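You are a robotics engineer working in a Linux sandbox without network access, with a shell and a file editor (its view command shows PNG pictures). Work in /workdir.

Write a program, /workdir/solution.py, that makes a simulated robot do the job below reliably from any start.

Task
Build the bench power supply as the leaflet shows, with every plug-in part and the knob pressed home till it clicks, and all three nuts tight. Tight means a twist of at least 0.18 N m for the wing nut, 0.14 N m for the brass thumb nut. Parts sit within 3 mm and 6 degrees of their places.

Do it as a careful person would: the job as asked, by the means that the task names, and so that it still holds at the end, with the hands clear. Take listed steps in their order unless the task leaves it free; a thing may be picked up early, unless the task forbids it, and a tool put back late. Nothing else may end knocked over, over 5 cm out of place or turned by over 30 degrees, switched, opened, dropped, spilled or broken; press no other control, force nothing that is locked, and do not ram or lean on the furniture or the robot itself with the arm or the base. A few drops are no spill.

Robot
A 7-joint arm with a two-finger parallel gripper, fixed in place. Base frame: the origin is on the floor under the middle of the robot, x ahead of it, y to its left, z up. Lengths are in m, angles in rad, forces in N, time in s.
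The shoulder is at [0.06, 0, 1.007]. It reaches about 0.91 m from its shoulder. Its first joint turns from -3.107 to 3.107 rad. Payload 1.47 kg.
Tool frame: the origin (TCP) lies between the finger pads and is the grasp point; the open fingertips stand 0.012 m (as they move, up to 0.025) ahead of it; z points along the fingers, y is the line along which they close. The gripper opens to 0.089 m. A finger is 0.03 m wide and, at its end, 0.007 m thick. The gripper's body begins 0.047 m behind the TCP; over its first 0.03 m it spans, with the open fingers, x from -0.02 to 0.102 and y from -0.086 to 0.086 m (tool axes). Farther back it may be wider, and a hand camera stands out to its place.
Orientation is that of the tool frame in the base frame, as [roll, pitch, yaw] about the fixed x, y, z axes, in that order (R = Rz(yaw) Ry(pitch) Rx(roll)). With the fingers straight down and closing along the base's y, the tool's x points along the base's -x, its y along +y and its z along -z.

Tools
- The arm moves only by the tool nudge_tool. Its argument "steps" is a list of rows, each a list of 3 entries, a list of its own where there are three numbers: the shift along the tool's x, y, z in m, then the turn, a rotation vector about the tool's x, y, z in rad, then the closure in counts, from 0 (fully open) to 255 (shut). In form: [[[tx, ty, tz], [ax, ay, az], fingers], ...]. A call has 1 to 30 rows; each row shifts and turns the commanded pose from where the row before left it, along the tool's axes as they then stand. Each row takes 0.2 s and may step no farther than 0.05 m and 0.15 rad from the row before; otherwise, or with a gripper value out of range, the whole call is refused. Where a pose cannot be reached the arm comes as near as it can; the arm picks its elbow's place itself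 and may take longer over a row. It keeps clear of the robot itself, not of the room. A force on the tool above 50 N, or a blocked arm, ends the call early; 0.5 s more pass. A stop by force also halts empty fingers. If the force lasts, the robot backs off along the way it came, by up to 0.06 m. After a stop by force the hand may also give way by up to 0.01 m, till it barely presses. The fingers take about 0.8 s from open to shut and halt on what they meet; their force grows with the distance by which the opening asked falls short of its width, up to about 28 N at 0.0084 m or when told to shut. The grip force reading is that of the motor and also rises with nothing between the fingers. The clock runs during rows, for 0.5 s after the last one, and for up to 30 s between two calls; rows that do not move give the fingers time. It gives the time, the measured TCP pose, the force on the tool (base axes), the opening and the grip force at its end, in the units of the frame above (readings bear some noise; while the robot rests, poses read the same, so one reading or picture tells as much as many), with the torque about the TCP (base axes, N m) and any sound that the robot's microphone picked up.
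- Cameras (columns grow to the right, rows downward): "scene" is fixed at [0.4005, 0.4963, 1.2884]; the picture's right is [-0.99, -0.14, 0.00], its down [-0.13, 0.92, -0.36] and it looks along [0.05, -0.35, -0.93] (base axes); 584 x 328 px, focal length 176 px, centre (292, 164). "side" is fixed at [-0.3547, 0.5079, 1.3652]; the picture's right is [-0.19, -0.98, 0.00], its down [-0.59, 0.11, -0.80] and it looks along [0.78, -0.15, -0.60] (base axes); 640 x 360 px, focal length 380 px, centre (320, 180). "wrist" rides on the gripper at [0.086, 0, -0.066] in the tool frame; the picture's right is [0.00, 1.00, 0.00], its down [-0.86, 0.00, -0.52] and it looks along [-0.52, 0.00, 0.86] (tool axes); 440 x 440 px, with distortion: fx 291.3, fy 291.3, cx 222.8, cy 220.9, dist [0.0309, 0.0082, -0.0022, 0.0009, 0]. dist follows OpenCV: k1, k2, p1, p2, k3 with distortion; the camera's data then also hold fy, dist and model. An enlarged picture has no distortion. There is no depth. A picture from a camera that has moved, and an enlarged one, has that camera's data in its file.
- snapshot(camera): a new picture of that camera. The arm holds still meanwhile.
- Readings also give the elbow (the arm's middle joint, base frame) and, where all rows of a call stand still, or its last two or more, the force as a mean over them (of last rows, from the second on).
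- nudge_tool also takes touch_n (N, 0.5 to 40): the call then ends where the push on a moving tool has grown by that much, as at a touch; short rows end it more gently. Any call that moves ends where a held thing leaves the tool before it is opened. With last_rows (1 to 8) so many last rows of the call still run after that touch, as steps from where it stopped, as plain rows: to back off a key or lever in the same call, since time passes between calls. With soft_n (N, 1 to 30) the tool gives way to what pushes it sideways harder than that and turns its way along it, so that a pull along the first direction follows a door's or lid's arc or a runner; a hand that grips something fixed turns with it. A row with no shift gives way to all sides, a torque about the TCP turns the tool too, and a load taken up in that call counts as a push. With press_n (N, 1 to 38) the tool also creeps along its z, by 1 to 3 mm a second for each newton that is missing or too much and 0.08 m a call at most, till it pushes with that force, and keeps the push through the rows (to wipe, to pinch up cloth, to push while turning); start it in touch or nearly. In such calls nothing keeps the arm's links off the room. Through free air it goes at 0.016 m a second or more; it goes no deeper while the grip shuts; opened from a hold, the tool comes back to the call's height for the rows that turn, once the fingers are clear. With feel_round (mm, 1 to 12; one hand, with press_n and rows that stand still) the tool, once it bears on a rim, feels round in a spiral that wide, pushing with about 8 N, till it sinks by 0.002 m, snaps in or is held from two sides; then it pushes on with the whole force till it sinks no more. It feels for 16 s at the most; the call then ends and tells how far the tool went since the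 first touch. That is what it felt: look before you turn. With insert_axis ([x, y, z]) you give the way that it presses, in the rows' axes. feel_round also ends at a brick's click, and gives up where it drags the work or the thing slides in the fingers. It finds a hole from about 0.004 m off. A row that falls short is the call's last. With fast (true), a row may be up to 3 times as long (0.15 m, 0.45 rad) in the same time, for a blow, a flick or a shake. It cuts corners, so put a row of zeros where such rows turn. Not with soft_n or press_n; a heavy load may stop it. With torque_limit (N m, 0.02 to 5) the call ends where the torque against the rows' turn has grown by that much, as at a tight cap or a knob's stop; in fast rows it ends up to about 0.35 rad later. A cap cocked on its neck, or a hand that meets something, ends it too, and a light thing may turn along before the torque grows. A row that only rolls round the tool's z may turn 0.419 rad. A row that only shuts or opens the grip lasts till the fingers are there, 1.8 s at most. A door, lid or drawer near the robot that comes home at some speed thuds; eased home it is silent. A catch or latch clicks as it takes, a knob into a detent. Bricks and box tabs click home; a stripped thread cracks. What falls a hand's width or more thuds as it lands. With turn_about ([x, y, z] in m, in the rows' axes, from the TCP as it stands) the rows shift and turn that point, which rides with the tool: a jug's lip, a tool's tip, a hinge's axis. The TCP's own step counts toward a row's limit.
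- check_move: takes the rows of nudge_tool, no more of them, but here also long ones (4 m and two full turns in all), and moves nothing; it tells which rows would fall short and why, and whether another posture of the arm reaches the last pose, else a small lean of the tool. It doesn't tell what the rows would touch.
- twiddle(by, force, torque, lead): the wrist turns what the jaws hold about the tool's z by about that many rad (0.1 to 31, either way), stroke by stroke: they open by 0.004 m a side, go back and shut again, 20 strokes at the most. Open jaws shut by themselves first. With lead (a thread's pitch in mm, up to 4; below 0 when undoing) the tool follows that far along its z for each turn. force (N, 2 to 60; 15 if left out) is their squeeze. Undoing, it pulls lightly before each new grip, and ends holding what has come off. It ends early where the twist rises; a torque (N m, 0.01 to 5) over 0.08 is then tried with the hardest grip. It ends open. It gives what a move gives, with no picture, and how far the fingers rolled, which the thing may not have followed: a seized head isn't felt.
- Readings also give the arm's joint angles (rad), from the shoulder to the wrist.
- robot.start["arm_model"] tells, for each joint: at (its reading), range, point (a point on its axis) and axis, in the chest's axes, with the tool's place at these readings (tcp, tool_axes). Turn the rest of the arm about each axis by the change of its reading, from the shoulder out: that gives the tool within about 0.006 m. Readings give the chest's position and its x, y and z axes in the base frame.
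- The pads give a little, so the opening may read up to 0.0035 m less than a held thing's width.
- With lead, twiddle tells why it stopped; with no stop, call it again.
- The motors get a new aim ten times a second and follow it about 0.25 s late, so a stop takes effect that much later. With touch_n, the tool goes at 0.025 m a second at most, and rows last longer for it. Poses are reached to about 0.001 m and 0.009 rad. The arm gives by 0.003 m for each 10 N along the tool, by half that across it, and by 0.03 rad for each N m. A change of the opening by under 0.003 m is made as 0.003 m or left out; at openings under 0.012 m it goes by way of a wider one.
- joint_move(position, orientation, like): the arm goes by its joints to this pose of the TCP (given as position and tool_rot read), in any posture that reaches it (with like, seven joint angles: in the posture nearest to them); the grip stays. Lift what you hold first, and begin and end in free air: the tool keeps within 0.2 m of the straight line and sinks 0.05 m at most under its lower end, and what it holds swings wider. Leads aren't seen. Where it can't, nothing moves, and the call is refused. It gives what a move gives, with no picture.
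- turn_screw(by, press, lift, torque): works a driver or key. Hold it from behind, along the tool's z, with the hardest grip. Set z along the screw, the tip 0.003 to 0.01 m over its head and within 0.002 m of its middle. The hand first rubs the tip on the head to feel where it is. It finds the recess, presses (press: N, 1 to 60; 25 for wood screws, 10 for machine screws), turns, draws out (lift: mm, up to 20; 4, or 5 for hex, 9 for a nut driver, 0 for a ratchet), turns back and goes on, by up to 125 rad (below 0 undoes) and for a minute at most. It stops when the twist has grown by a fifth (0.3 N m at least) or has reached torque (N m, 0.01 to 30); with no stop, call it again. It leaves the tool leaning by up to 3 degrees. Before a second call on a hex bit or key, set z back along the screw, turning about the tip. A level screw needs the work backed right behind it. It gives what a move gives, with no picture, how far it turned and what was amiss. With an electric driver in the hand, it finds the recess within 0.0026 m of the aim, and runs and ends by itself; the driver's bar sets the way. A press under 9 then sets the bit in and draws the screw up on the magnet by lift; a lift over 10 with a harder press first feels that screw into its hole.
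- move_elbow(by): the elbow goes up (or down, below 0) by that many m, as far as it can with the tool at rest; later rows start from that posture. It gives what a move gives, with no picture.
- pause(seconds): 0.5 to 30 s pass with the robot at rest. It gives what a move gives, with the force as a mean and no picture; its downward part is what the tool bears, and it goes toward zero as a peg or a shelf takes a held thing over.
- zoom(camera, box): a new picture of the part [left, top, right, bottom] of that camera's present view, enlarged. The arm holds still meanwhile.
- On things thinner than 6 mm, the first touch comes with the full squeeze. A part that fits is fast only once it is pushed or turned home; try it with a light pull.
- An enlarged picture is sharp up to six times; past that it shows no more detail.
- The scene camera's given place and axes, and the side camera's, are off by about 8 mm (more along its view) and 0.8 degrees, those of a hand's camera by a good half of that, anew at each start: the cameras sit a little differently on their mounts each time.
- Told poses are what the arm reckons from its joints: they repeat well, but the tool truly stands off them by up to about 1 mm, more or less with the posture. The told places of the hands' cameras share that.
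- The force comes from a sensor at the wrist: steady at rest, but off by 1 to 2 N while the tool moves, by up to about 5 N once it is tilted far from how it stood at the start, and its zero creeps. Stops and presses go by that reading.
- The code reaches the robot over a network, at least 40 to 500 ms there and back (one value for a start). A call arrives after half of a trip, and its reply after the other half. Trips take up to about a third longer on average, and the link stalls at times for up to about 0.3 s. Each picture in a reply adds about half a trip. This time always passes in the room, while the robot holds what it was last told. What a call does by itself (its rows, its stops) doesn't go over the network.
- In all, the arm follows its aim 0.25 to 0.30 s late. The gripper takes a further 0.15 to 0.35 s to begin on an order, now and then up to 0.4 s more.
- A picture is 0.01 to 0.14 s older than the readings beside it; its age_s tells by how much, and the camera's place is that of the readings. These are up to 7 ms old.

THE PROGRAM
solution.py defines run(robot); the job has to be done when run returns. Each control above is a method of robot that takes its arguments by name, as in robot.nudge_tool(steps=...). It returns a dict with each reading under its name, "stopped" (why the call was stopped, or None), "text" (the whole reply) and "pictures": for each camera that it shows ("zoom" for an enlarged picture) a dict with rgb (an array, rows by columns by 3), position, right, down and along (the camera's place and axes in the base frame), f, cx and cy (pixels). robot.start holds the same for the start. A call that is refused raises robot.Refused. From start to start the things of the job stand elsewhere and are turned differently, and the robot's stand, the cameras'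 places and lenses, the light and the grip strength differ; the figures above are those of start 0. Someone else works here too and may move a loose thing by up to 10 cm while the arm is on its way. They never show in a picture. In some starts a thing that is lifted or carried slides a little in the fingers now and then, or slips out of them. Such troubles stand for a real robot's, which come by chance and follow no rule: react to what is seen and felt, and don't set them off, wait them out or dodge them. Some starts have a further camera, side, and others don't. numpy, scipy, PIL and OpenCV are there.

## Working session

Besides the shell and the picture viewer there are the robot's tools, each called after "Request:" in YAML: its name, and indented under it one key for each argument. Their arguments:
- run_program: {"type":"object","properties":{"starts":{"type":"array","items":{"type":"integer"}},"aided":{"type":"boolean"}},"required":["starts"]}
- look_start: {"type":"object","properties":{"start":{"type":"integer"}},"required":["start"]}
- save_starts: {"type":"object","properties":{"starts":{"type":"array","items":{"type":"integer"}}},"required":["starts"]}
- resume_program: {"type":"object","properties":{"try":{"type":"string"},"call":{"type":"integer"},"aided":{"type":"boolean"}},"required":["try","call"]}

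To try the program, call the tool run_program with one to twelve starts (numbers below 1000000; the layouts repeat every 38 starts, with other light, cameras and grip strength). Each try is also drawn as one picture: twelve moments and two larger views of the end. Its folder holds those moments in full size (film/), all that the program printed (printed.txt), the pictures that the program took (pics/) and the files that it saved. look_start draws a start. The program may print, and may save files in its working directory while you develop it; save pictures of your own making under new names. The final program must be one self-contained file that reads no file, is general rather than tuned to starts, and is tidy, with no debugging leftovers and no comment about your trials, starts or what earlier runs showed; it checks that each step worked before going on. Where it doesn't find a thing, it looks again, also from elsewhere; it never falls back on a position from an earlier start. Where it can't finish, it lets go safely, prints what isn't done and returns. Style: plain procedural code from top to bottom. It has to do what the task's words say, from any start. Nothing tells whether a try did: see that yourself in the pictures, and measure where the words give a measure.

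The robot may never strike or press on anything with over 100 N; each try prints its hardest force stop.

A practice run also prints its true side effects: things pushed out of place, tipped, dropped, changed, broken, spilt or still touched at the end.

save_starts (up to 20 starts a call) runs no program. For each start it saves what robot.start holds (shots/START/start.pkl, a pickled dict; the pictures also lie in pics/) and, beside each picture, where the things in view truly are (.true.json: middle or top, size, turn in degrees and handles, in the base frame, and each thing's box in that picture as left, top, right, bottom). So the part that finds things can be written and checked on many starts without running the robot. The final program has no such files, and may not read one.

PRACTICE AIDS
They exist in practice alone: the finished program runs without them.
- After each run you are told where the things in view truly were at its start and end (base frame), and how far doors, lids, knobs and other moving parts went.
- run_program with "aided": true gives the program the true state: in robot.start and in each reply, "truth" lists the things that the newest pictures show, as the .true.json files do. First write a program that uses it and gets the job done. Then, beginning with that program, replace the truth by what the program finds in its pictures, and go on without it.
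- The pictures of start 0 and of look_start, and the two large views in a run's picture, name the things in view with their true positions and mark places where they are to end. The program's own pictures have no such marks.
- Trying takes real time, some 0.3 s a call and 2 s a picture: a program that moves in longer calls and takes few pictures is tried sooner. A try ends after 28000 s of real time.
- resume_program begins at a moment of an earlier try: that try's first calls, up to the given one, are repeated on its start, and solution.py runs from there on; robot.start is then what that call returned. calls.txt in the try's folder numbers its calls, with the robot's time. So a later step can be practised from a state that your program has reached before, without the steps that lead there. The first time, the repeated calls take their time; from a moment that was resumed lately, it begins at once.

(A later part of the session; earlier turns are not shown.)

```bash
cd /workdir; cat src/c_edges.py src/d_find.py
```

```text
# ---------------------------------------------------------------- fitting a shape to edges

def project(view, points):
    """Pixels and depths of points of the bench frame."""
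    local = (points - view['camera'][:3, 3]) @ view['camera'][:3, :3]
    depth = np.maximum(local[..., 2], 1.0)
    return local[..., :2] * (view['f'] / depth)[..., None] + view['centre'], depth


def within(view, pixels, border=0):
    height, width = view['rgb'].shape[:2]
    return ((pixels >= border) & (pixels <= np.array([width, height]) - 1 - border)).all(-1)


def blurred(picture, blur=0.7):
    return cv2.GaussianBlur(picture.astype('f4'), (0, 0), blur)


def colours_along(view, lines, blur):
    """The picture's colours at the pixels of these lines."""
    pixels = np.clip(lines, 0, np.array(view['rgb'].shape[1::-1]) - 1).astype('f4')
    (left, top), (right, bottom) = (np.maximum(ends, 0).astype(int)
                                    for ends in (pixels.min((0, 1)) - 5, pixels.max((0, 1)) + 7))
    patch = blurred(view['rgb'][top:bottom, left:right], blur)
    return cv2.remap(patch, pixels - np.array([left, top], 'f4'), None, cv2.INTER_LINEAR,
                     borderMode=cv2.BORDER_REPLICATE)


def outline(shape, pose, view, screens=()):
    """The shape's edge points that the view sees: indices, places in the shape's frame."""
    rows = shape['edges']
    eye = apply(inverse(pose), view['camera'][:3, 3])
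    rays = unit(eye - rows[:, :3])
    first, second, fillet = rows[:, 6:9], rows[:, 9:12], rows[:, 12:13]
    facing_a, facing_b = np.sum(rays * first, 1), np.sum(rays * second, 1)
    bend = np.sum(first * second, 1)
    rim = facing_a * facing_b < 0
    crease = (np.minimum(facing_a, facing_b) > 0.12) & (bend < 0.85)
    end_on = np.abs(np.sum(rays * rows[:, 3:6], 1)) > 0.97
    outward = unit(np.cross(rows[:, 3:6], rays))
    outward *= np.sign(np.sum(outward * (first + second), 1))[:, None]
    outward[~rim] = unit(first + second)[~rim]
    points = rows[:, :3] + rows[:, 14:17] + fillet * (outward - (first + second) / (1 + bend)[:, None])
    seen = np.where((rim | crease) & ~end_on)[0]
    seen = seen[within(view, project(view, apply(pose, points[seen]))[0], 4)]
    seen = seen[~hidden(shape['solids'], rows[seen, :3], eye)]
    seen = seen[~hidden(screens, apply(pose, rows[seen, :3]), view['camera'][:3, 3])]
    return seen, points[seen]


def match_edges(shape, pose, view, reach, screens=()):
    """For each edge point, the nearest clear edge of the picture within reach (mm)."""
    seen, points = outline(shape, pose, view, screens)
    if len(seen) == 0:
        return None
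    pixels, depth = project(view, apply(pose, points))
    ahead = project(view, apply(pose, points + shape['edges'][seen, 3:6]))[0] - pixels
    scale = view['f'] / np.median(depth)
    along = unit(ahead)
    across = along[:, ::-1] * [-1, 1]
    span = max(2.5, reach * scale)
    pitch = max(0.7, span / 14)
    steps = np.arange(-int(span / pitch) - 2, int(span / pitch) + 3) * pitch
    line = pixels[:, None] + across[:, None] * steps[None, :, None]
    lines = np.vstack([line + along[:, None] * side for side in np.array([-1, 0, 1]) * max(1.2, 0.3 * scale)])
    profile = sum(np.split(colours_along(view, lines, 1.6 if pitch > 1.5 else 0.7), 3)) / 3
    slope = np.linalg.norm(profile[:, 2:] - profile[:, :-2], axis=2) / (2 * pitch)
    left, middle, right = slope[:, :-2], slope[:, 1:-1], slope[:, 2:]
    strength = middle / (middle + 6.0) * ((middle >= left) & (middle > right) & (middle > 1.5))
    best = np.argmax(strength * np.exp(-0.5 * (steps[2:-2] / (0.75 * span)) ** 2), 1)
    left, middle, right, strength = (a[np.arange(len(best)), best]
                                     for a in (left, middle, right, strength))
    fraction = 0.5 * (left - right) / np.minimum(left - 2 * middle + right, -1e-6)
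    offset = steps[2:-2][best] + np.clip(fraction, -0.5, 0.5) * pitch
    return dict(view=view, seen=seen, points=points, across=across, scale=scale,
                found=pixels + across * offset[:, None], strength=strength,
                length=shape['edges'][seen, 13] * np.linalg.norm(ahead, axis=1) / scale)


def misfit(match, pose):
    """How far (mm) the edges found lie beside the edges of the shape at this pose."""
    pixels = project(match['view'], apply(pose, match['points']))[0]
    return np.sum((pixels - match['found']) * match['across'], 1) / match['scale']


def solve(errors, weights, size, reach, prior):
    """Robust Gauss-Newton; prior(x) gives extra errors that are not down-weighted."""
    x = np.zeros(size)
    probes = np.eye(size) * 1e-5
    error, extra = errors(x), prior(x)
    slopes = np.array([errors(p) - error for p in probes]).T / 1e-5
    extra_slopes = np.array([prior(p) - extra for p in probes]).T / 1e-5
    for width in (1.0, 0.6, 0.4, 0.3, 0.25):
        w = weights / (1 + ((error + slopes @ x) / (width * reach)) ** 2) ** 2
        x = -np.linalg.solve(slopes.T @ (slopes * w[:, None]) + extra_slopes.T @ extra_slopes,
                             slopes.T @ (w * error) + extra_slopes.T @ extra)
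    return x


def fit_edges(shape, pose, views, reaches=(2.5, 1.5, 1.0, 0.6, 0.5), screens=(), belief=None):
    """Refines a pose; belief(pose) gives errors for what else is known about it."""
    damping = np.array([1, 1, 1, 10, 10, 10]) * 0.25
    for reach in reaches:
        matches = [match_edges(shape, pose, v, reach, [*screens, *v['screens']]) for v in views]
        matches = [m for m in matches if m]
        if not matches:
            break
        step = solve(
            lambda x: np.concatenate([misfit(m, pose @ twist(x)) for m in matches]),
            np.concatenate([m['strength'] * m['length'] for m in matches]), 6, reach,
            lambda x: np.r_[x * damping, belief(pose @ twist(x)) if belief else []])
        pose = pose @ twist(step)
    return pose


def edge_support(shape, pose, views, screens=()):
    """The length (mm) of the shape's edges that the views confirm, and the length in view."""
    confirmed = total = 0.0
    for view in views:
        m = match_edges(shape, pose, view, 0.6, [*screens, *view['screens']])
        if m:
            near = np.exp(-0.5 * (misfit(m, pose) / max(0.3, 0.8 / m['scale'])) ** 2)
            confirmed += np.sum(m['length'] * near * np.minimum(1, m['strength'] / 0.4))
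            total += m['length'].sum()
    return confirmed, total


def edge_share(shape, pose, views, screens=()):
    confirmed, length = edge_support(shape, pose, views, screens)
    return confirmed / (length + 1)


def as_seen(shape, pose, view):
    """The shape with its edges moved to where the view shows them; faint ones count for less."""
    match, rows = match_edges(shape, pose, view, 0.6, view['screens']), shape['edges'].copy()
    clear = match['strength'] > 0.3
    depth = project(view, apply(pose, match['points']))[1]
    offsets = -misfit(match, pose) * match['scale'] * depth / view['f'] * clear
    rows[match['seen'], 14:17] += offsets[:, None] * match['across'] @ view['camera'][:3, :2].T @ pose[:3, :3]
    rows[match['seen'][~clear], 13] *= 0.3
    return dict(shape, edges=rows)


def scan_edges(shape, poses, shifts, view, screens=()):
    """For each pose and each shift of it, how well the shape's outline lies on edges of the picture."""
    across, down = (cv2.Sobel(blurred(view['rgb']), -1, *order) / 8 for order in ((1, 0), (0, 1)))
    slopes = [np.linalg.norm(across * np.cos(a) + down * np.sin(a), axis=2) for a in np.arange(8) * np.pi / 8]
    ridges = np.array([s / (s + 5) - cv2.GaussianBlur(s / (s + 5), (0, 0), 5) for s in slopes])
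    scores = np.zeros((len(poses), len(shifts)))
    for row, pose in zip(scores, poses):
        seen, points = outline(shape, pose, view, [*screens, *view['screens']])
        seen, points = seen[::len(seen) // 160 + 1], points[::len(seen) // 160 + 1]
        ahead = np.subtract(*(project(view, apply(pose, points + k * shape['edges'][seen, 3:6]))[0] for k in (1, 0)))
        way = np.round(np.arctan2(-ahead[:, 0], ahead[:, 1]) * 8 / np.pi).astype(int) % 8
        length = shape['edges'][seen, 13] * np.linalg.norm(ahead, axis=1)
        pixels = (project(view, apply(pose, points) + shifts[:, None])[0] + 0.5).astype(int)
        x, y = np.moveaxis(np.clip(pixels, 0, np.array(ridges.shape[:0:-1]) - 1), 2, 0)
        row[:] = ridges[way, y, x] @ length / (length.sum() + 1)
    return scores


# ---------------------------------------------------------------- finding a shape by its colours

# How each material looks, from shade to gleam, in a picture where the plate is PLATE.
PLATE = np.array([125.0, 145.0, 165.0])
LOOKS = {
    'plate': [(42, 48, 53), (125, 145, 165), (160, 184, 205)],
    'mat': [(42, 58, 46), (108, 152, 128), (135, 190, 158)],
    'wood': [(75, 56, 36), (200, 159, 109), (250, 208, 150)],
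    'board': [(80, 48, 20), (197, 120, 46), (222, 133, 30), (150, 88, 22), (175, 112, 64), (235, 160, 98)],
    'black': [(48, 36, 26), (12, 11, 9), (50, 50, 50), (106, 103, 103)],
    'hole': [(10, 9, 7), (40, 36, 22), (100, 96, 88)],
    'core': [(110, 42, 5), (60, 18, 3), (18, 15, 13), (88, 84, 87)],
    'white': [(66, 67, 62), (130, 125, 110), (162, 158, 147), (255, 250, 244), (310, 310, 305)],
    'ivory': [(100, 70, 40), (147, 125, 90), (230, 225, 207), (290, 288, 275), (130, 125, 105)],
    'steel': [(45, 45, 42), (120, 112, 92), (190, 180, 160), (330, 330, 330), (200, 205, 210),
              (95, 110, 120), (50, 60, 62)],
    'red': [(65, 28, 29), (142, 38, 34), (255, 72, 60), (190, 78, 78), (255, 110, 105), (295, 190, 190)],
    'rubber': [(65, 28, 22), (188, 90, 76), (235, 130, 115)],
    'copper': [(79, 51, 41), (45, 24, 12), (95, 39, 9), (193, 87, 27), (260, 165, 95)],
    'orange': [(85, 46, 30), (180, 104, 68), (150, 80, 32), (280, 165, 72), (300, 190, 95), (275, 220, 172),
               (250, 184, 132), (318, 166, 44), (287, 140, 21), (122, 53, 6)],
    'yellow': [(88, 74, 32), (230, 202, 110), (268, 243, 97), (305, 270, 155), (245, 236, 170),
               (240, 238, 138), (365, 293, 60), (232, 189, 50), (110, 88, 18)],
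    'brass': [(48, 33, 8), (62, 62, 28), (90, 80, 38), (215, 162, 48), (250, 195, 66), (290, 260, 115),
              (330, 330, 270), (257, 241, 131), (293, 220, 67), (236, 160, 15)],
    'green': [(32, 54, 35), (60, 97, 63), (110, 198, 108), (120, 202, 128), (160, 240, 170)],
    'card': [(30, 48, 26), (55, 106, 69), (95, 155, 108), (120, 165, 138)],
    'blue': [(27, 41, 58), (43, 68, 105), (66, 108, 184), (90, 132, 208), (138, 175, 238)],
    'purple': [(36, 29, 47), (75, 57, 96), (156, 104, 200), (172, 106, 220), (175, 128, 215), (215, 170, 250)],
}
MATERIALS = list(LOOKS)
BACKGROUNDS = ('wood', 'mat', 'plate', 'board')


def likelihoods(gain):
    """For 32 levels of red, green and blue, the log-likelihood of each material, in tenths."""
    levels = lattice(*[np.arange(32) * 8 + 3.5] * 3)[:, [1, 0, 2]].T
    terms = np.vstack([levels, np.sum(levels ** 2, 0), np.ones(32 ** 3)]).astype('f4')
    table = []
    for looks in LOOKS.values():
        chain = np.vstack([np.linspace(a, b, int(np.abs(np.subtract(a, b)).max() / 9) + 2)
                           for a, b in zip(looks, looks[1:])])
        chain = np.minimum(chain * gain, 252)
        spread = 5.5 + 0.03 * chain.max(1, keepdims=True)
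        factors = np.c_[-2 * chain, np.ones(len(chain)), np.sum(chain ** 2, 1)] / spread ** 2
        table.append(-5 * (factors.astype('f4') @ terms).min(0))
    return np.clip(np.round(table), -80, 0).astype('i1')


def silhouette(view, solid):
    """The corners, in pixels, of as much of a solid as lies before the camera, or None."""
    corners = np.vstack([solid['low'], solid['high']])
    depth = (corners - view['camera'][:3, 3]) @ view['camera'][:3, 2] - 15
    front, back = depth > 0, depth <= 0
    if front.any():
        share = (depth[front, None] / (depth[front, None] - depth[back]))[..., None]
        cuts = corners[front, None] * (1 - share) + corners[back] * share
        pixels = project(view, np.vstack([corners[front], cuts.reshape(-1, 3)]))[0]
        if (pixels.max(0) > 0).all() and (pixels.min(0) < view['rgb'].shape[1::-1]).all():
            return cv2.convexHull(np.round(pixels).astype('i4'))
    return None


def paint(view, picture, solids, value):
    for corners in (silhouette(view, solid) for solid in solids):
        if corners is not None:
            cv2.fillConvexPoly(picture, corners, value)
    return picture


def explain(view, explained, mask, colour):
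    """Notes that this colour is to be expected in and round the mask."""
    at = np.flatnonzero(cv2.dilate(mask, np.ones((5, 5))))
    fits = view['table'][MATERIALS.index(colour), view['levels'].flat[at]] if colour in LOOKS else -10
    explained.flat[at] = np.maximum(explained.flat[at], fits)


def read_colours(job, view):
    """Sets the view's colour table, for the exposure that the bench's own surfaces show."""
    ground = np.full(view['rgb'].shape[:2], 255, 'u1')
    for solid in GROUND + moved(BOARD, job['board']):
        paint(view, ground, [solid], MATERIALS.index(solid['colour']))
    sight = np.zeros_like(ground)
    sight[1:-1, 1:-1] = 1
    paint(view, sight, view['screens'], 0)
    tone, ratios = blurred(view['rgb']), [np.ones(1)]
    for name in BACKGROUNDS:
        shown = tone[::3, ::3][(ground + 1)[::3, ::3] * sight[::3, ::3] == MATERIALS.index(name) + 1]
        ratio = shown / LOOKS[name][1] / job['cast']
        ratios.append(ratio[ratio.max(1) < 1.3 * ratio.min(1), 1])
    gain = job['cast'] * np.median(np.concatenate(ratios))
    table, levels = likelihoods(gain), (tone.astype('u2') // 8) @ np.array([1024, 32, 1], 'u2')
    view.update(table=table, levels=levels, sight=sight,
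                bare=np.where(ground == 255, -10, np.maximum(table.max(0) - 25, -40)[levels]))
    for name in BACKGROUNDS:
        explain(view, view['bare'], (ground == MATERIALS.index(name)).astype('u1'), name)


def expect(job, view, solids):
    """Sets, for each pixel, how well the bench and these solids explain it."""
    if 'table' not in view:
        read_colours(job, view)
    view['explained'] = view['bare'].copy()
    for colour in {s['colour'] for s in solids}:
        mask = paint(view, np.zeros_like(view['sight']), [s for s in solids if s['colour'] == colour], 1)
        if mask.any():
            explain(view, view['explained'], mask, colour)


def evidence(view, points, materials):
    """How much each point's pixel speaks for its material, and whether it is in sight."""
    pixels = project(view, points)[0] + 0.5
    height, width = view['levels'].shape
    at = (np.clip(pixels[..., 1], 0, height - 1).astype('i4') * width
          + np.clip(pixels[..., 0], 0, width - 1).astype('i4'))
    fits = view['table'].take(view['levels'].take(at) + materials * np.int32(32 ** 3))
    return np.maximum(fits - view['explained'].take(at), -25) * np.float32(0.1), view['sight'].take(at)


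def colour_scores(shape, poses, views):
    """The evidence over the shape's silhouette at each pose, and the silhouette's area (mm2)."""
    own_points, own_areas, materials = shape['faces']
    turned = np.swapaxes(poses[:, :3, :3], 1, 2).astype('f4')
    points, areas = own_points @ turned + poses[:, None, :3, 3].astype('f4'), own_areas @ turned
    score = area = count = 0.0
    for view in views:
        rays = view['camera'][:3, 3].astype('f4') - points
        facing = np.einsum('ijk,ijk->ij', areas, rays) * view['range'] ** 2
        facing /= np.linalg.norm(rays.mean(1, keepdims=True), axis=2) ** 3
        value, in_sight = evidence(view, points, materials)
        weight = np.maximum(facing, 0) * in_sight
        if len(poses) == 1:
            eye = apply(inverse(poses[0]), view['camera'][:3, 3])
            weight *= ~hidden(shape['solids'], own_points + 0.1 * unit(own_areas), eye)
        score, area, count = score + weight * value, area + weight, count + in_sight
    count = np.maximum(count, 1)
    return np.sum(score / count, 1), np.sum(area / count, 1)


def jiggle(poses, centre, shifts, turns):
    """Copies of each pose, shifted at random and turned at random about the shape's centre."""
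    random = np.random.default_rng(int(abs(poses.sum()) * 1e3))
    poses = np.repeat(poses[:, None], 24, 1)
    sizes = random.uniform(0.2, 1, (*poses.shape[:2], 1)) * (np.arange(24) > 0)[:, None]
    spin = Rotation.from_rotvec((random.normal(size=(*poses.shape[:2], 3)) * sizes
                                 * np.radians(turns)).reshape(-1, 3)).as_matrix()
    pivots = poses[..., :3, :3] @ centre + poses[..., :3, 3]
    poses[..., :3, :3] = spin.reshape(*poses.shape[:2], 3, 3) @ poses[..., :3, :3]
    poses[..., :3, 3] = (pivots + random.normal(size=pivots.shape) * sizes * shifts
                         - poses[..., :3, :3] @ centre)
    return poses


def climb(poses, centre, score, shifts, turns, rounds=12):
    """Random hill climbing from each of the poses."""
    for size in np.geomspace(1, 0.2, rounds):
        tries = jiggle(poses, centre, np.multiply(shifts, size), np.multiply(turns, size))
        scores = score(tries.reshape(-1, 4, 4)).reshape(len(poses), -1)
        poses = tries[np.arange(len(poses)), scores.argmax(1)]
    return poses, scores.max(1)


def resting_turns(shape):
    """One rotation for each side that the shape can rest on, the upright one first."""
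    ups = [(0, 0, 1), (0, 0, -1), (0, 1, 0), (1, 0, 0), (0, -1, 0), (-1, 0, 0)]
    ups = ups[:{0: 3, 1: 6, 2: 4}[shape['symmetry']]]
    turns = [np.eye(3), turn((1, 0, 0), 180), *[swing(up, UP) for up in ups[2:]]]
    return turns[:1] + turns[2:] if shape['reversible'] else turns


def likely_places(shape, views, floor, low, high):
    """Up to four places within the bounds where the shape's main colour is seen."""
    xs, ys = np.arange(low[0], high[0], 2.0), np.arange(low[1], high[1], 2.0)
    grid = lattice(xs, ys, [0])
    grid[:, 2] = height_at(floor[0], grid) + min(shape['radius'] / 2, 14)
    total, count = np.zeros(len(grid)), 0.5
    for view in views:
        value, in_sight = evidence(view, grid, MATERIALS.index(shape['colour']))
        total, count = total + np.maximum(value, -0.3) * in_sight, count + in_sight
    heat = cv2.GaussianBlur((total / count).reshape(len(ys), len(xs)), (0, 0), min(shape['radius'] / 5, 6))
    peaks = np.flatnonzero((heat == cv2.dilate(heat, np.ones((13, 13)))) & (heat > max(0.1, 0.3 * heat.max())))
    return grid[peaks[np.argsort(-heat.flat[peaks])[:4]]]


def seeing(views, point):
    return [v for v in views if within(v, project(v, point)[0], -30)
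            and not hidden(FURNITURE, point[None], v['camera'][:3, 3])]


def resting_scores(shape, poses, views, floor):
    """The colour evidence, less a penalty for sinking into the floor or floating over it."""
    gap = np.maximum(-headroom(floor[0], poses, shape['body']), headroom(floor[1], poses, shape['hull']))
    return colour_scores(shape, poses, views)[0] - np.maximum(gap - 1, 0) * shape['radius'] * 2


def flat_poses(shape, place, views, floor):
    """The likely poses of a shape that lies flat near a place, as score, side and pose."""
    def score(poses):
        return resting_scores(shape, poses, views, floor)

    starts, sides, mark = [], [], np.array(shape.get('mark', shape['middle']))
    for side, rest in enumerate(resting_turns(shape)):
        yaws = range(0, 360, 20) if shape['symmetry'] or abs(rest[2, 2]) < 0.5 else [0]
        poses = np.array([frame(place + (x, y, 0), turn(UP, yaw) @ rest) @ frame(-mark)
                          for yaw in yaws for x in (-6, 0, 6) for y in (-6, 0, 6)])
        poses[:, 2, 3] -= headroom(floor[0], poses, shape['body'])
        scores = score(poses).reshape(len(yaws), 9)
        best = scores.max(1)
        peaks = np.flatnonzero((best >= np.roll(best, 1)) & (best >= np.roll(best, -1)))
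        for i in sorted(peaks, key=lambda i: -best[i])[:4]:
            starts.append(poses[9 * i + scores[i].argmax()])
            sides.append(side)
    poses, scores = climb(np.array(starts), mark, score, 3.0, (0, 0, 10), 7)
    return list(zip(scores, sides, poses))


def in_holder(pose):
    return pose[2, 2] > 0.95 and inside(HOLDERS, apply(pose, [(0, 0, -4)])).any()


def bearing_points(shape, pose):
    """The points that a shape may rest on; in a holder its pins bear nothing."""
    return shape['body' if in_holder(pose) else 'hull']


def at_rest(shape, pose, floor, flat):
    """A belief that the shape stays on what is under it, and with the same side up if it is flat."""
    points = bearing_points(shape, pose)
    under = height_at(floor[0], apply(pose, points))

    def belief(other):
        gap = (apply(other, points)[:, 2] - under).min()
        return np.r_[3 * gap / np.hypot(1, gap / 6), (other[2, :3] - pose[2, :3]) * 1000 * flat]
    return belief


def merit(shape, pose, views, screens, flat=True):
    """Colour and edge evidence for a pose, as shares of what could be had, and in all."""
    score, area = np.ravel(colour_scores(shape, pose[None], views))
    colour, edges = score / (area + 1) / 2.5, edge_share(shape, pose, views, screens)
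    return dict(pose=pose, area=area, colour=colour, edges=edges, flat=flat,
                total=area ** 0.6 * (colour + 0.3) * (edges if flat else edges - 0.045))


def refine(shape, start, views, floor, screens, flat):
    """The pose that a rough one leads to, lying flat or leaning."""
    def score(poses):
        return resting_scores(shape, poses, views, floor)

    pose = climb(start[None], shape['middle'], score, 2.0, (0, 0, 4) if flat else 5, 7)[0][0]
    pose = fit_edges(shape, pose, views, (1.8, 1.2, 0.9, 0.7) if flat else (3, 2.2, 1.6, 1.2, 0.9, 0.7),
                     screens, at_rest(shape, pose, floor, flat))
    return merit(shape, pose, views, screens, flat)


def leanings(shape, pose):
    """The pose, tipped by a good bit in each of four ways."""
    middle = apply(pose, shape['middle'])
    along = unit(pose[:3, 2] * [1, 1, 0] if abs(pose[2, 2]) < 0.7 else pose[:3, 0] * [1, 1, 0])
    return [frame(middle, turn(axis, angle)) @ frame(-middle) @ pose
            for axis in (along, np.cross(UP, along)) for angle in (-24, 24)]


def laid_flat(job, shape, pose, eye):
    """The pose, levelled and moved along the line of sight till it lies on the bare ground."""
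    middle, side = apply(pose, shape['middle']), pose[:3, np.abs(pose[2, :3]).argmax()]
    axes = swing(side * np.sign(side[2]) + 1e-9, UP) @ pose[:3, :3]
    height = height_at(job['ground'], middle) - ((shape['corners'] - shape['middle']) @ axes[2]).min()
    return frame(eye + (middle - eye) * (height - eye[2]) / (middle - eye)[2], axes) @ frame(-shape['middle'])


def floor_of(job):
    """The height of the fixed things and the fitted parts, narrowed and widened a little."""
    heights = draw_heights(job['ground'].copy(), fixtures(job) + solids_of(p for p in job['parts'] if p['done']))
    return -widen(-heights, 1.5), widen(heights, 1.5)


def near(solids, point, distance):
    return [s for s in solids if np.max(s['normals'] @ point - s['offsets']) < distance]


def rate(job, part, pose, views, flat=True):
    """What merit() makes of the part once it has been fitted from this rough pose."""
    middle = apply(pose, part['shape']['middle'])
    screens = near(FURNITURE + fixtures(job) + solids_of(others(job, part)), middle, 45)
    return refine(part['shape'], pose, seeing(views, middle) or views, job['floor'], screens, flat)


def expect_others(job, part, views):
    known = fixtures(job) + solids_of(others(job, part)) + FURNITURE
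    for view in views:
        expect(job, view, known)


def find_part(job, part, views, low, high):
    """The best pose of a part within the bounds, as merit() gives it, or None."""
    shape, found = part['shape'], []
    expect_others(job, part, views)
    for number, place in enumerate(likely_places(shape, views, job['floor'], low, high)):
        found += [(score, (number, side), pose)
                  for score, side, pose in flat_poses(shape, place, seeing(views, place) or views, job['floor'])]
    found.sort(key=lambda f: -f[0])
    chosen, tried = [], []
    for score, side, pose in found:
        if score > max(0, 0.5 * found[0][0]) and tried.count(side) < 2 and len(tried) < 9:
            chosen.append(pose)
            tried += [side] * (1 if shape['symmetry'] else 2)
    if part['pose'] is not None and seeing(views, middle_of(part)):
        chosen.append(part['pose'])
    rated = sorted((rate(job, part, pose, views) for pose in chosen), key=lambda r: -r['total'])
    for first in rated[:4]:
        if first['total'] > 0.7 * rated[0]['total'] and not (in_holder(first['pose']) and first['edges'] > 0.6):
            low = laid_flat(job, shape, first['pose'], np.mean([view['camera'][:3, 3] for view in views], 0))
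            rated += [rate(job, part, low, views)] if (first['pose'] - low)[2, 3] > 1.5 else []
            tipped = leanings(shape, first['pose']) if rated[0]['edges'] < 0.68 else []
            rated += [rate(job, part, pose, views, False) for pose in (first['pose'], *tipped)]
    return max(rated, key=lambda r: r['total'], default=None)
```

```bash
cd /workdir; cat src/e_arm.py src/f_look.py
```

```text
# ---------------------------------------------------------------- the arm

class Setback(Exception):
    """A step did not work; the message says what was seen or felt."""


class NoWay(Setback):
    """The arm cannot get to a pose."""


def arm_model(start):
    model, chest = start['arm_model'], np.array(start['chest position'])
    return dict(at=np.array(model['at']), range=np.array(model['range']),
                points=(np.array(model['point']) + chest) * 1000, axes=unit(model['axis']),
                tool=told_pose(start))


def told_pose(reply):
    return frame(np.array(reply['position']) * 1000,
                 Rotation.from_euler('xyz', reply['tool_rot']).as_matrix())


def tool_pose(job):
    return inverse(job['bench']) @ job['tool']


def shoulder(job):
    return apply(inverse(job['bench']), job['arm']['points'][0])


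def forward(job, angles):
    """The tool's pose and each joint's point and axis, in the bench frame."""
    arm, pose = job['arm'], inverse(job['bench'])
    turns = Rotation.from_rotvec(arm['axes'] * (angles - arm['at'])[:, None]).as_matrix()
    points, axes = np.zeros((7, 3)), np.zeros((7, 3))
    for i, (point, rotation) in enumerate(zip(arm['points'], turns)):
        points[i], axes[i] = apply(pose, point), pose[:3, :3] @ arm['axes'][i]
        pose = pose @ frame(point - rotation @ point, rotation)
    return pose @ arm['tool'], points, axes


def posture(job, pose, spare=0.15):
    """Joint angles for the pose with the elbow up and clear of the room, or None. The elbow and the
    last joint keep this much to spare."""
    x, y = apply(job['bench'], pose[:3, 3] - 250 * pose[:3, 2])[:2] - job['arm']['points'][0, :2]
    angles = np.array([np.arctan2(y, x), 0.0, 0.0, 1.7, 0.0, 1.2, 0.0])
    low, high = job['arm']['range'].T + [[0.08], [-0.08]]
    low[[3, 4, 6]], high[[3, 4, 6]] = (0.35 + spare, -2.2, -9), (2.87 - spare, 2.2, 9)
    now = forward(job, angles)[0]
    relative = now[:3, :3].T @ swing(pose[:3, 2], now[:3, 2]) @ pose[:3, :3]
    angles[6] = np.arctan2(relative[1, 0], relative[0, 0])
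    for _ in range(30):
        now, points, axes = forward(job, angles)
        error = np.r_[(pose - now)[:3, 3] / 300, rotation_vector(pose[:3, :3] @ now[:3, :3].T)]
        if np.linalg.norm(error) < 1e-3:
            angles[6] = (angles[6] + np.pi) % (2 * np.pi) - np.pi
            links = np.vstack([np.linspace(points[3], points[5], 6), points[6]])
            clear = (links[:, 2] - 60 > height_at(job['skyline'], links)).all()
            return angles if clear and abs(angles[6]) < 2.93 - spare else None
        slopes = np.vstack([np.cross(axes, now[:3, 3] - points).T / 300, axes.T]) * [1, 1, 0.3, 1, 1, 1, 1]
        step = slopes.T @ np.linalg.solve(slopes @ slopes.T + 3e-4 * np.eye(6), error)
        step[2] *= 0.3
        angles = np.clip(angles + step * min(1.0, 0.5 / np.abs(step).max()), low, high)
    return None


def counts(gap):
    return int(np.clip(round(255 * (1 - gap / OPEN)), 0, 255))


def rows_through(job, poses, stride, sweep=0.14):
    rows, last = [], job['aim']
    for pose in poses:
        shift, spin = (pose - last)[:3, 3], rotation_vector(last[:3, :3].T @ pose[:3, :3])
        count = int(max(np.linalg.norm(shift) / stride, np.linalg.norm(spin) / sweep)) + 1
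        for k in range(count):
            axes = last[:3, :3] @ Rotation.from_rotvec(spin * k / count).as_matrix()
            rows.append([(axes.T @ shift / count / 1000).tolist(), (spin / count).tolist(),
                         counts(job['gap'])])
        last = pose
    return rows


def listen(job, reply):
    """Takes in the readings, counts the clicks, and notices if the held part has left the fingers."""
    part = job['held']
    job.update(reply=reply, tool=shifted(told_pose(reply), job['offset']))
    job['clicks'] += any(line.startswith('heard') and ('snap' in line or 'click' in line)
                         for line in reply['text'].splitlines())
    if part and ('left the tool' in (reply['stopped'] or '')
                 or reply['finger_gap'] * 1000 < job['move']['width'] / 2):
        lose(part, apply(tool_pose(job) @ job['in_hand'], part['shape']['middle']))
        job.update(held=None, aim=tool_pose(job))
        raise Setback(f'the {part["name"]} slipped out of the fingers')


def nudge(job, rows, **options):
    """Runs the rows and keeps track of the commanded pose; gives the reason for a stop, or None."""
    for first in range(0, len(rows), 30):
        start = job['aim']
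        listen(job, job['robot'].nudge_tool(steps=rows[first:first + 30], **options))
        for shift, spin, _ in rows[first:first + 30]:
            job['aim'] = job['aim'] @ twist(np.r_[np.multiply(shift, 1000), spin])
        if job['reply']['stopped'] or 'press_n' in options:
            way = options.get('insert_axis', unit((inverse(start) @ job['aim'])[:3, 3]))
            way = job['aim'][:3, :3] @ way
            job['aim'] = shifted(job['aim'], way * ((tool_pose(job) - job['aim'])[:3, 3] @ way))
            mend_aim(job, 0.0 if 'now the measured' in (job['reply']['stopped'] or '') else 2.0)
            return job['reply']['stopped']
    return None


def mend_aim(job, play=0.65):
    """The motors follow the aim in steps of 1 mm along the base's axes and of half a degree. Where
    the tool is further from the aim than that explains, the aim is brought nearer to it."""
    axes, error = job['bench'][:3, :3], inverse(job['aim']) @ tool_pose(job)
    shift, spin = axes @ (tool_pose(job) - job['aim'])[:3, 3], rotation_vector(error)
    shift = np.where(np.abs(shift) > play, shift - 0.4 * play * np.sign(shift), 0)
    spin *= max(0, 1 - 0.005 / np.linalg.norm(spin)) if np.linalg.norm(spin) > 0.0075 else 0
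    job['aim'] = shifted(job['aim'], shift @ axes) @ twist(np.r_[0, 0, 0, spin])


def still(job, count=1):
    return [[[0, 0, 0], [0, 0, 0], counts(job['gap'])]] * count


def travel(job, *poses, stride=40.0):
    """Straight moves through free air, which have to arrive."""
    stopped = nudge(job, rows_through(job, poses, stride) + still(job))
    if stopped:
        raise Setback(f'the move was stopped: {stopped}')
    mend_aim(job, 1.2)
    if np.linalg.norm((tool_pose(job) - poses[-1])[:3, 3]) > 12:
        raise Setback('the arm fell short of its aim')


def set_gap(job, gap):
    """Opens or shuts the fingers; gives the opening that they come to."""
    job['gap'] = gap
    nudge(job, still(job, 2))
    return job['reply']['finger_gap'] * 1000


def swing_to(job, pose, angles):
    """A move by the joints, high over the bench; gives whether the arm found a way."""
    told = shifted(job['bench'] @ pose, -job['offset'])
    try:
        reply = job['robot'].joint_move(
            position=(told[:3, 3] / 1000).tolist(), like=angles.tolist(),
            orientation=Rotation.from_matrix(told[:3, :3]).as_euler('xyz').tolist())
    except job['robot'].Refused:
        debug('REFUSED', angles, job['reply']['joint angles'])
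        return False
    listen(job, reply)
    job['aim'] = tool_pose(job) if reply['stopped'] else pose
    if reply['stopped']:
        raise Setback(f'the move was stopped: {reply["stopped"]}')
    return True


def hand_points(job):
    gap = job['reply']['finger_gap'] * 1000
    points = [finger_points(gap, gap), BODY_POINTS]
    if job['held']:
        points.append(apply(job['in_hand'], job['held']['shape']['edges'][::4, :3]))
    return np.vstack(points)


def ways_to(job, goal, angles):
    """Tool poses from here to the goal: as the joints swing, in a straight line, and densely on that line."""
    start, now = job['aim'], np.array(job['reply']['joint angles'])
    count = int(max(np.linalg.norm((goal - start)[:2, 3]) / 36, np.abs(angles - now).sum() / 0.3,
                    np.abs(angles - now).max() / 0.13)) + 2
    arc = np.array([forward(job, between)[0] for between in np.linspace(now, angles, count)])
    line = arc.copy()
    line[:, :3, 3] = np.linspace(start[:3, 3], goal[:3, 3], count)
    line[0], line[-1] = start, goal
    return arc, line, np.array([shifted(a, (b - a)[:3, 3] * share)
                                for a, b in zip(line, line[1:]) for share in (0, 0.33, 0.67, 1)])


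def glide(job, goal, angles, maps):
    """Goes to the pose on a straight, low line, if the arm can; gives whether it did."""
    _, line, dense = ways_to(job, goal, angles)
    room = headroom(maps[9.0], dense, hand_points(job))
    if room.min() < 10:
        line[:, 2, 3] = (dense[:, 2, 3] + 12 - room).max()
    line[1:-1, 2, 3] = np.maximum(line[1:-1, 2, 3], line[[0, -1], 2, 3].min())
    rows = rows_through(job, line[::-1][::len(line) // 14 + 1][::-1], 1000.0, 3.0)
    if 'would fall short' in job['robot'].check_move(steps=rows):
        return False
    for leg in ([line[0]], line[1:], [goal]):
        if len(leg) > 1 or abs((leg[0] - job['aim'])[2, 3]) > 1:
            travel(job, *leg)
    return True


def go(job, goal, maps):
    """Up, across and down to a pose. A load is carried low if it can be. Where the arm finds no
    way by its joints, it swings part of the way and does the rest in a line."""
    angles, now = posture(job, goal, 0.0), np.array(job['reply']['joint angles'])
    if angles is None:
        raise NoWay('the pose is out of reach')
    if (job['held'] or np.abs(angles - now).max() < 0.25) and glide(job, goal, angles, maps):
        return
    arc, _, dense = ways_to(job, goal, angles)
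    lift = max(0.0, 45 - headroom(maps[9.0], np.concatenate([arc, dense]), hand_points(job)).min())
    if lift > 0:
        travel(job, raised(job['aim'], lift))
    if swing_to(job, raised(goal, lift), angles):
        return travel(job, goal) if lift > 0 else None
    for share in (0.8, 0.5):
        part_way = now + (angles - now) * share
        if swing_to(job, raised(forward(job, part_way)[0], lift), part_way):
            break
    if not glide(job, goal, angles, maps):
        raise NoWay('the arm finds no way to the pose')


# ---------------------------------------------------------------- looking

def camera_of(job, told):
    return inverse(job['bench']) @ told @ job['mount']


def make_view(job, picture, distance):
    axes = Rotation.from_matrix(np.array([picture['right'], picture['down'], picture['along']]).T)
    told = frame(np.array(picture['position']) * 1000, axes.as_matrix())
    gap = job['reply']['finger_gap'] * 1000
    return dict(rgb=picture['rgb'], f=picture['f'], told=told, range=distance, camera=camera_of(job, told),
                centre=np.array([picture['cx'], picture['cy']]) - 0.5,
                screens=moved(finger_solids(gap), tool_pose(job)))


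def look(job, target=None, radius=None):
    """An enlarged picture of the hand's camera, of all within the radius round the target."""
    lens = job['lens']
    size = lens['rgb'].shape[0]
    half, middle, distance = size / 2, np.array([size, size]) / 2, 450.0
    if target is not None:
        x, y, z = apply(inverse(tool_pose(job) @ LENS @ job['mount']), target)
        distance = float(np.linalg.norm([x, y, z]))
        half = np.clip(lens['f'] * radius * distance / z ** 2, size / 12, half)
        middle = np.clip(np.array([x, y]) * lens['f'] / z + [lens['cx'], lens['cy']], half, size - half)
    (left, top), side = (middle - half).astype(int).tolist(), int(2 * half)
    picture = job['robot'].zoom(camera='wrist', box=[left, top, left + side, top + side])['pictures']['zoom']
    job['tool'] = shifted(job['tool'], np.array(picture['position']) * 1000 - apply(job['tool'], LENS[:3, 3]))
    return make_view(job, picture, distance)


def viewpoint(target, eye, heading, dip=8.0):
    """The tool pose that puts the camera at the eye, on the heading's side of the hand."""
    along = unit(target - eye)
    right = unit(np.cross(along, heading))
    axes = np.array([right, np.cross(along, right), along]).T @ turn((1, 0, 0), -dip)
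    return frame(eye, axes) @ inverse(LENS)


def go_to_see(job, target, distance, bearing, slant, maps, heading=None):
    """Brings the camera near the wanted line of sight; bearing 0 is from beyond the target."""
    outward = unit((target - shoulder(job)) * [1, 1, 0])
    wanted = turn(UP, bearing) @ (outward * np.sin(np.radians(slant)) + UP * np.cos(np.radians(slant)))
    side = (bearing + 180) % 360 - 180
    headings = [turn(UP, yaw) @ outward
                for yaw in (np.clip(side, -110, 110) if slant > 25 else 0, np.clip(side, -50, 50), 0)]
    for retreat in (0.0, 0.15, -0.15, 0.3, -0.3, 0.45, 0.6):
        eye = target + unit(wanted - outward * retreat) * distance
        for ahead in headings if heading is None else [heading, *headings]:
            pose = viewpoint(target, eye, ahead)
            if headroom(maps[9.0], pose, hand_points(job)) > 20 and posture(job, pose) is not None:
                with suppress(NoWay):
                    return go(job, pose, maps)
    raise Setback('no place to look from')


def board_in(view):
    """The orange oblong's pose and the colour of the blue plate round it, or None."""
    tone = blurred(view['rgb'])
    red, green, blue = np.moveaxis(tone + 5, 2, 0)
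    orange = ((red > 1.3 * green) & (green > 1.35 * blue)).astype('u1')
    plate = (blue > 1.12 * red) & (blue > 0.98 * green)
    orange = cv2.morphologyEx(orange, cv2.MORPH_CLOSE, np.ones((5, 5)))
    eye, axes = view['camera'][:3, 3], view['camera'][:3, :3]
    for contour in sorted(cv2.findContours(orange, cv2.RETR_EXTERNAL, cv2.CHAIN_APPROX_NONE)[0],
                          key=cv2.contourArea, reverse=True)[:5]:
        patch = cv2.fillConvexPoly(np.zeros_like(orange), cv2.convexHull(contour), 1)
        border = cv2.dilate(patch, np.ones((21, 21))) > cv2.dilate(patch, np.ones((7, 7)))
        if patch.sum() < 2000 or plate[border].mean() < 0.35 or not within(view, contour, 2).all():
            continue
        rays = np.c_[(contour[:, 0] - view['centre']) / view['f'], np.ones(len(contour))] @ axes.T
        middle, sides, angle = cv2.minAreaRect((1000 * rays[:, :2] / -rays[:, 2:]).astype('f4'))
        if 1.45 < max(sides) / min(sides) < 1.75:
            drop = 1000 * (262 + 164) / sum(sides)
            place = eye + np.r_[np.array(middle) / 1000, -1] * drop
            return (frame(place, turn(UP, angle + 90 * (sides[1] > sides[0]))),
                    np.median(tone[border & plate], 0))
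    return None


def level(pose):
    return pose[:2, 2] * 2000


def align(job, shape, pose, views, shift, yaw):
    """Fits a level shape whose pose is known to within about this shift (mm) and yaw (degrees)."""
    for view in views:
        expect(job, view, [])
    poses, scores = climb(np.array([pose] * 4), shape['middle'], lambda p: colour_scores(shape, p, views)[0],
                          shift, (0, 0, yaw), 16)
    return fit_edges(shape, poses[scores.argmax()], views, (2, 1.5, 1, 0.8), belief=level)


def move_frame(job, change, views=()):
    """Takes a pose of the bench frame as its new origin."""
    job['bench'], job['aim'] = job['bench'] @ change, inverse(change) @ job['aim']
    for view in views:
        view.update(screens=moved(view['screens'], inverse(change)), camera=camera_of(job, view['told']))
        view.pop('table', None)


def recognise_board(job, view, board, plate):
    """Makes the board the origin of the bench frame, if its sockets are where they belong."""
    sockets, before = job['sockets'], job['bench']
    job['cast'] = plate / PLATE / (plate / PLATE)[1]
    guesses = []
    for yaw in (0, 180):
        guess = before @ board @ frame(axes=turn(UP, yaw)) @ frame(-BOARD_MIDDLE)
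        move_frame(job, inverse(job['bench']) @ guess, [view])
        pose = align(job, sockets, frame(), [view], 6.0, 1.5)
        guesses.append((merit(sockets, pose, [view], [])['colour'], guess @ pose))
    share, best = max(guesses, key=lambda g: g[0])
    debug('board', [round(g[0], 2) for g in guesses])
    move_frame(job, inverse(job['bench']) @ (best if share > 0.4 else before))
    return share > 0.4


def find_bench(job):
    """Looks round from high up till the board is seen."""
    centre = shoulder(job)
    for radius, height in ((470, 260), (380, 330), (560, 220)):
        for bearing in (22, 60, -20, -65):
            outward = turn(UP, bearing) @ [1, 0, 0]
            eye = centre + outward * (radius - 60) + UP * height
            pose = viewpoint(centre + outward * radius - UP * 250, eye, outward)
            angles = posture(job, pose)
            if angles is None:
                continue
            lift = centre[2] + 80 - tool_pose(job)[2, 3]
            if lift > 0:
                travel(job, raised(tool_pose(job), lift))
            seen = swing_to(job, pose, angles) and board_in(look(job))
            if seen and recognise_board(job, look(job, seen[0][:3, 3], 170), *seen):
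                job['skyline'] = widen(job['ground'], 45)
                return
    raise Setback('the board is nowhere to be seen')


def fit_mount(job, views):
    """Finds the camera's error on its mount and the board's pose that make the views agree.
    Each view may also be shifted a little, as the arm's own error differs with its posture."""
    sockets = job['sockets']
    poses = [align(job, sockets, frame(), [view], 6.0, 1.0) for view in views]
    stiffness = np.r_[[0.2] * 3, [60] * 3, [0.2] * 3, [60] * 3, [2.0] * 3 * len(views)]
    for reach in (20.0, 3.0, 2.0, 2.0, 1.5, 1.0, 0.8):
        matches = [match_edges(sockets, p, v, min(reach, 1.0), v['screens']) for p, v in zip(poses, views)]

        def placed(x):
            return [v['camera'] @ inverse(twist(x[6:12])) @ inverse(v['camera']) @ shifted(twist(x[:6]), s)
                    for v, s in zip(views, x[12:].reshape(-1, 3))]

        step = solve(lambda x: np.concatenate([misfit(m, p) for m, p in zip(matches, placed(x))]),
                     np.concatenate([m['strength'] * m['length'] for m in matches]), len(stiffness), reach,
                     lambda x: np.r_[x * stiffness, 20 * level(job['bench'] @ twist(x[:6]))])
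        job['mount'] = job['mount'] @ twist(step[6:12])
        move_frame(job, twist(step[:6]), views)
        poses = [frame(shift) for shift in step[12:].reshape(-1, 3)]
    support = [edge_share(sockets, pose, [view]) for pose, view in zip(poses, views)]
    debug('calibrate', np.round(support, 2), np.round(job['mount'][:3, 3], 2), np.round(np.degrees(rotation_vector(job['mount'])), 2), np.round(job['bench'][:3, 3], 2), np.round(np.degrees(rotation_vector(job['bench'])), 2), np.round(np.linalg.norm(step[12:].reshape(-1, 3), axis=1), 2))
    return np.median(support) > 0.6 and np.median(np.abs(step[12:])) < 1.0


def calibrate(job):
    """Looks at the board from all sides, to learn how the camera sits on its mount."""
    maps = height_maps(job)
    for distance in (290, 320, 260):
        views = []
        for bearing, slant in ((0, 0), (100, 42), (60, 30), (180, 15), (-60, 30), (-100, 42)):
            go_to_see(job, BOARD_MIDDLE, distance, bearing, slant, maps)
            views.append(look(job, BOARD_MIDDLE, 125))
        if fit_mount(job, views):
            return
    raise Setback('the views of the board do not agree')


def fit_plate(job, views):
    """Makes the plate the origin of the bench frame; the board has some play on it."""
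    plate = align(job, job['holders'], frame(), views, 1.5, 1.0)
    plate[2, 3] = 0.0
    debug('plate', np.round(plate[:3, 3], 2), np.round(np.degrees(rotation_vector(plate)), 2), round(np.divide(*edge_support(job['holders'], plate, views)), 2))
    move_frame(job, plate, views)
    job['board'] = inverse(plate)
    job['floor'] = floor_of(job)


ZONES = np.array([(-285, 100, 0), (10, 100, 0), (325, 100, 0)], float)
DESK = ((-445, -85), (520, 280))

# The order in which parts are sought, the plainest first, and the stretch of x to try first.
SEARCH = {
    'meter panel': (-110, 110),
    **dict.fromkeys(['transformer', 'rubber pad', 'clamp disc', 'rectifier', 'yellow fuse', 'red fuse',
                     'knob', 'wing nut'], (-445, -100)),
    **dict.fromkeys(['regulator card', 'capacitor', 'purple relay', 'orange relay', 'white relay',
                     'terminal block', 'thumb nut', 'spacer'], (100, 520)),
}


def survey_views(job, middle, bearings):
    """Pictures of a third of the desk, in four tiles from each of the sides."""
    maps, views = height_maps(job), []
    for bearing in bearings:
        go_to_see(job, middle, 420, bearing, 17, maps, heading=(0, 1, 0))
        views += [look(job, middle + (x, y, 0), 108) for x in (-92, 92) for y in (-92, 92)]
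    return views


def convincing(job, part, found, edges=0.45):
    """Whether what was found has the part's edges and colours, and is not in the place of another."""
    if found is None or found['edges'] < edges or found['colour'] < np.clip(0.8 - 1.5 * found['edges'], -0.4, -0.1):
        return False
    points = apply(found['pose'], part['shape']['body'])
    solids = near(FURNITURE + solids_of(others(job, part)), points.mean(0), 100)
    return inside(solids, points, -1.0).mean() < 0.1 and height_at(job['ground'], points.mean(0)) < 1


def note_pose(job, part, pose):
    """Notes where a loose part is; one that seems to float or sink a little is on what is under it."""
    gap = float(headroom(job['floor'][0], pose, bearing_points(part['shape'], pose)))
    part['pose'] = raised(pose, -gap if -2.5 < gap < 6.5 else 0)


def survey(job):
    """Finds the plate and the parts, each first on its own side and then anywhere."""
    views = [survey_views(job, middle, (-90, 90)) for middle in ZONES]
    fit_plate(job, sum(views, []))
    for anywhere in (False, True):
        for part in sorted(job['parts'], key=lambda p: list(SEARCH).index(p['name'])):
            left, right = (DESK[0][0], DESK[1][0]) if anywhere else SEARCH[part['name']]
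            if part['pose'] is None:
                shown = [v for middle, some in zip(ZONES, views) if left < middle[0] < right for v in some]
                found = find_part(job, part, shown, (left, DESK[0][1]), (right, DESK[1][1]))
                debug_found('survey', job, part, found, shown)
                part['last'] = np.array([(left + right) / 2, 100, 0])
                if convincing(job, part, found):
                    note_pose(job, part, found['pose'])


def new_job(robot):
    """All that is known about the job. The told places of the tool and of its camera differ by an
    offset; the camera's are the ones used."""
    ground = draw_heights(np.full(MAP_SIZE, DESK_TOP, 'f4'), GROUND + FURNITURE)
    lens, told = robot.start['pictures']['wrist'], told_pose(robot.start)
    offset = np.array(lens['position']) * 1000 - apply(told, LENS[:3, 3])
    return dict(robot=robot, reply=robot.start, arm=arm_model(robot.start), lens=lens, offset=offset,
                tool=shifted(told, offset), aim=shifted(told, offset), gap=OPEN, held=None, clicks=0,
                bench=frame(), board=frame(), mount=frame(), cast=np.ones(3), parts=make_parts(),
                sockets=make_shape(SOCKETS, 2.5, 3000), holders=make_shape(HOLDERS, 2.0, 1500),
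                ground=ground, skyline=np.full(MAP_SIZE, -1e4, 'f4'), felt=[])
```

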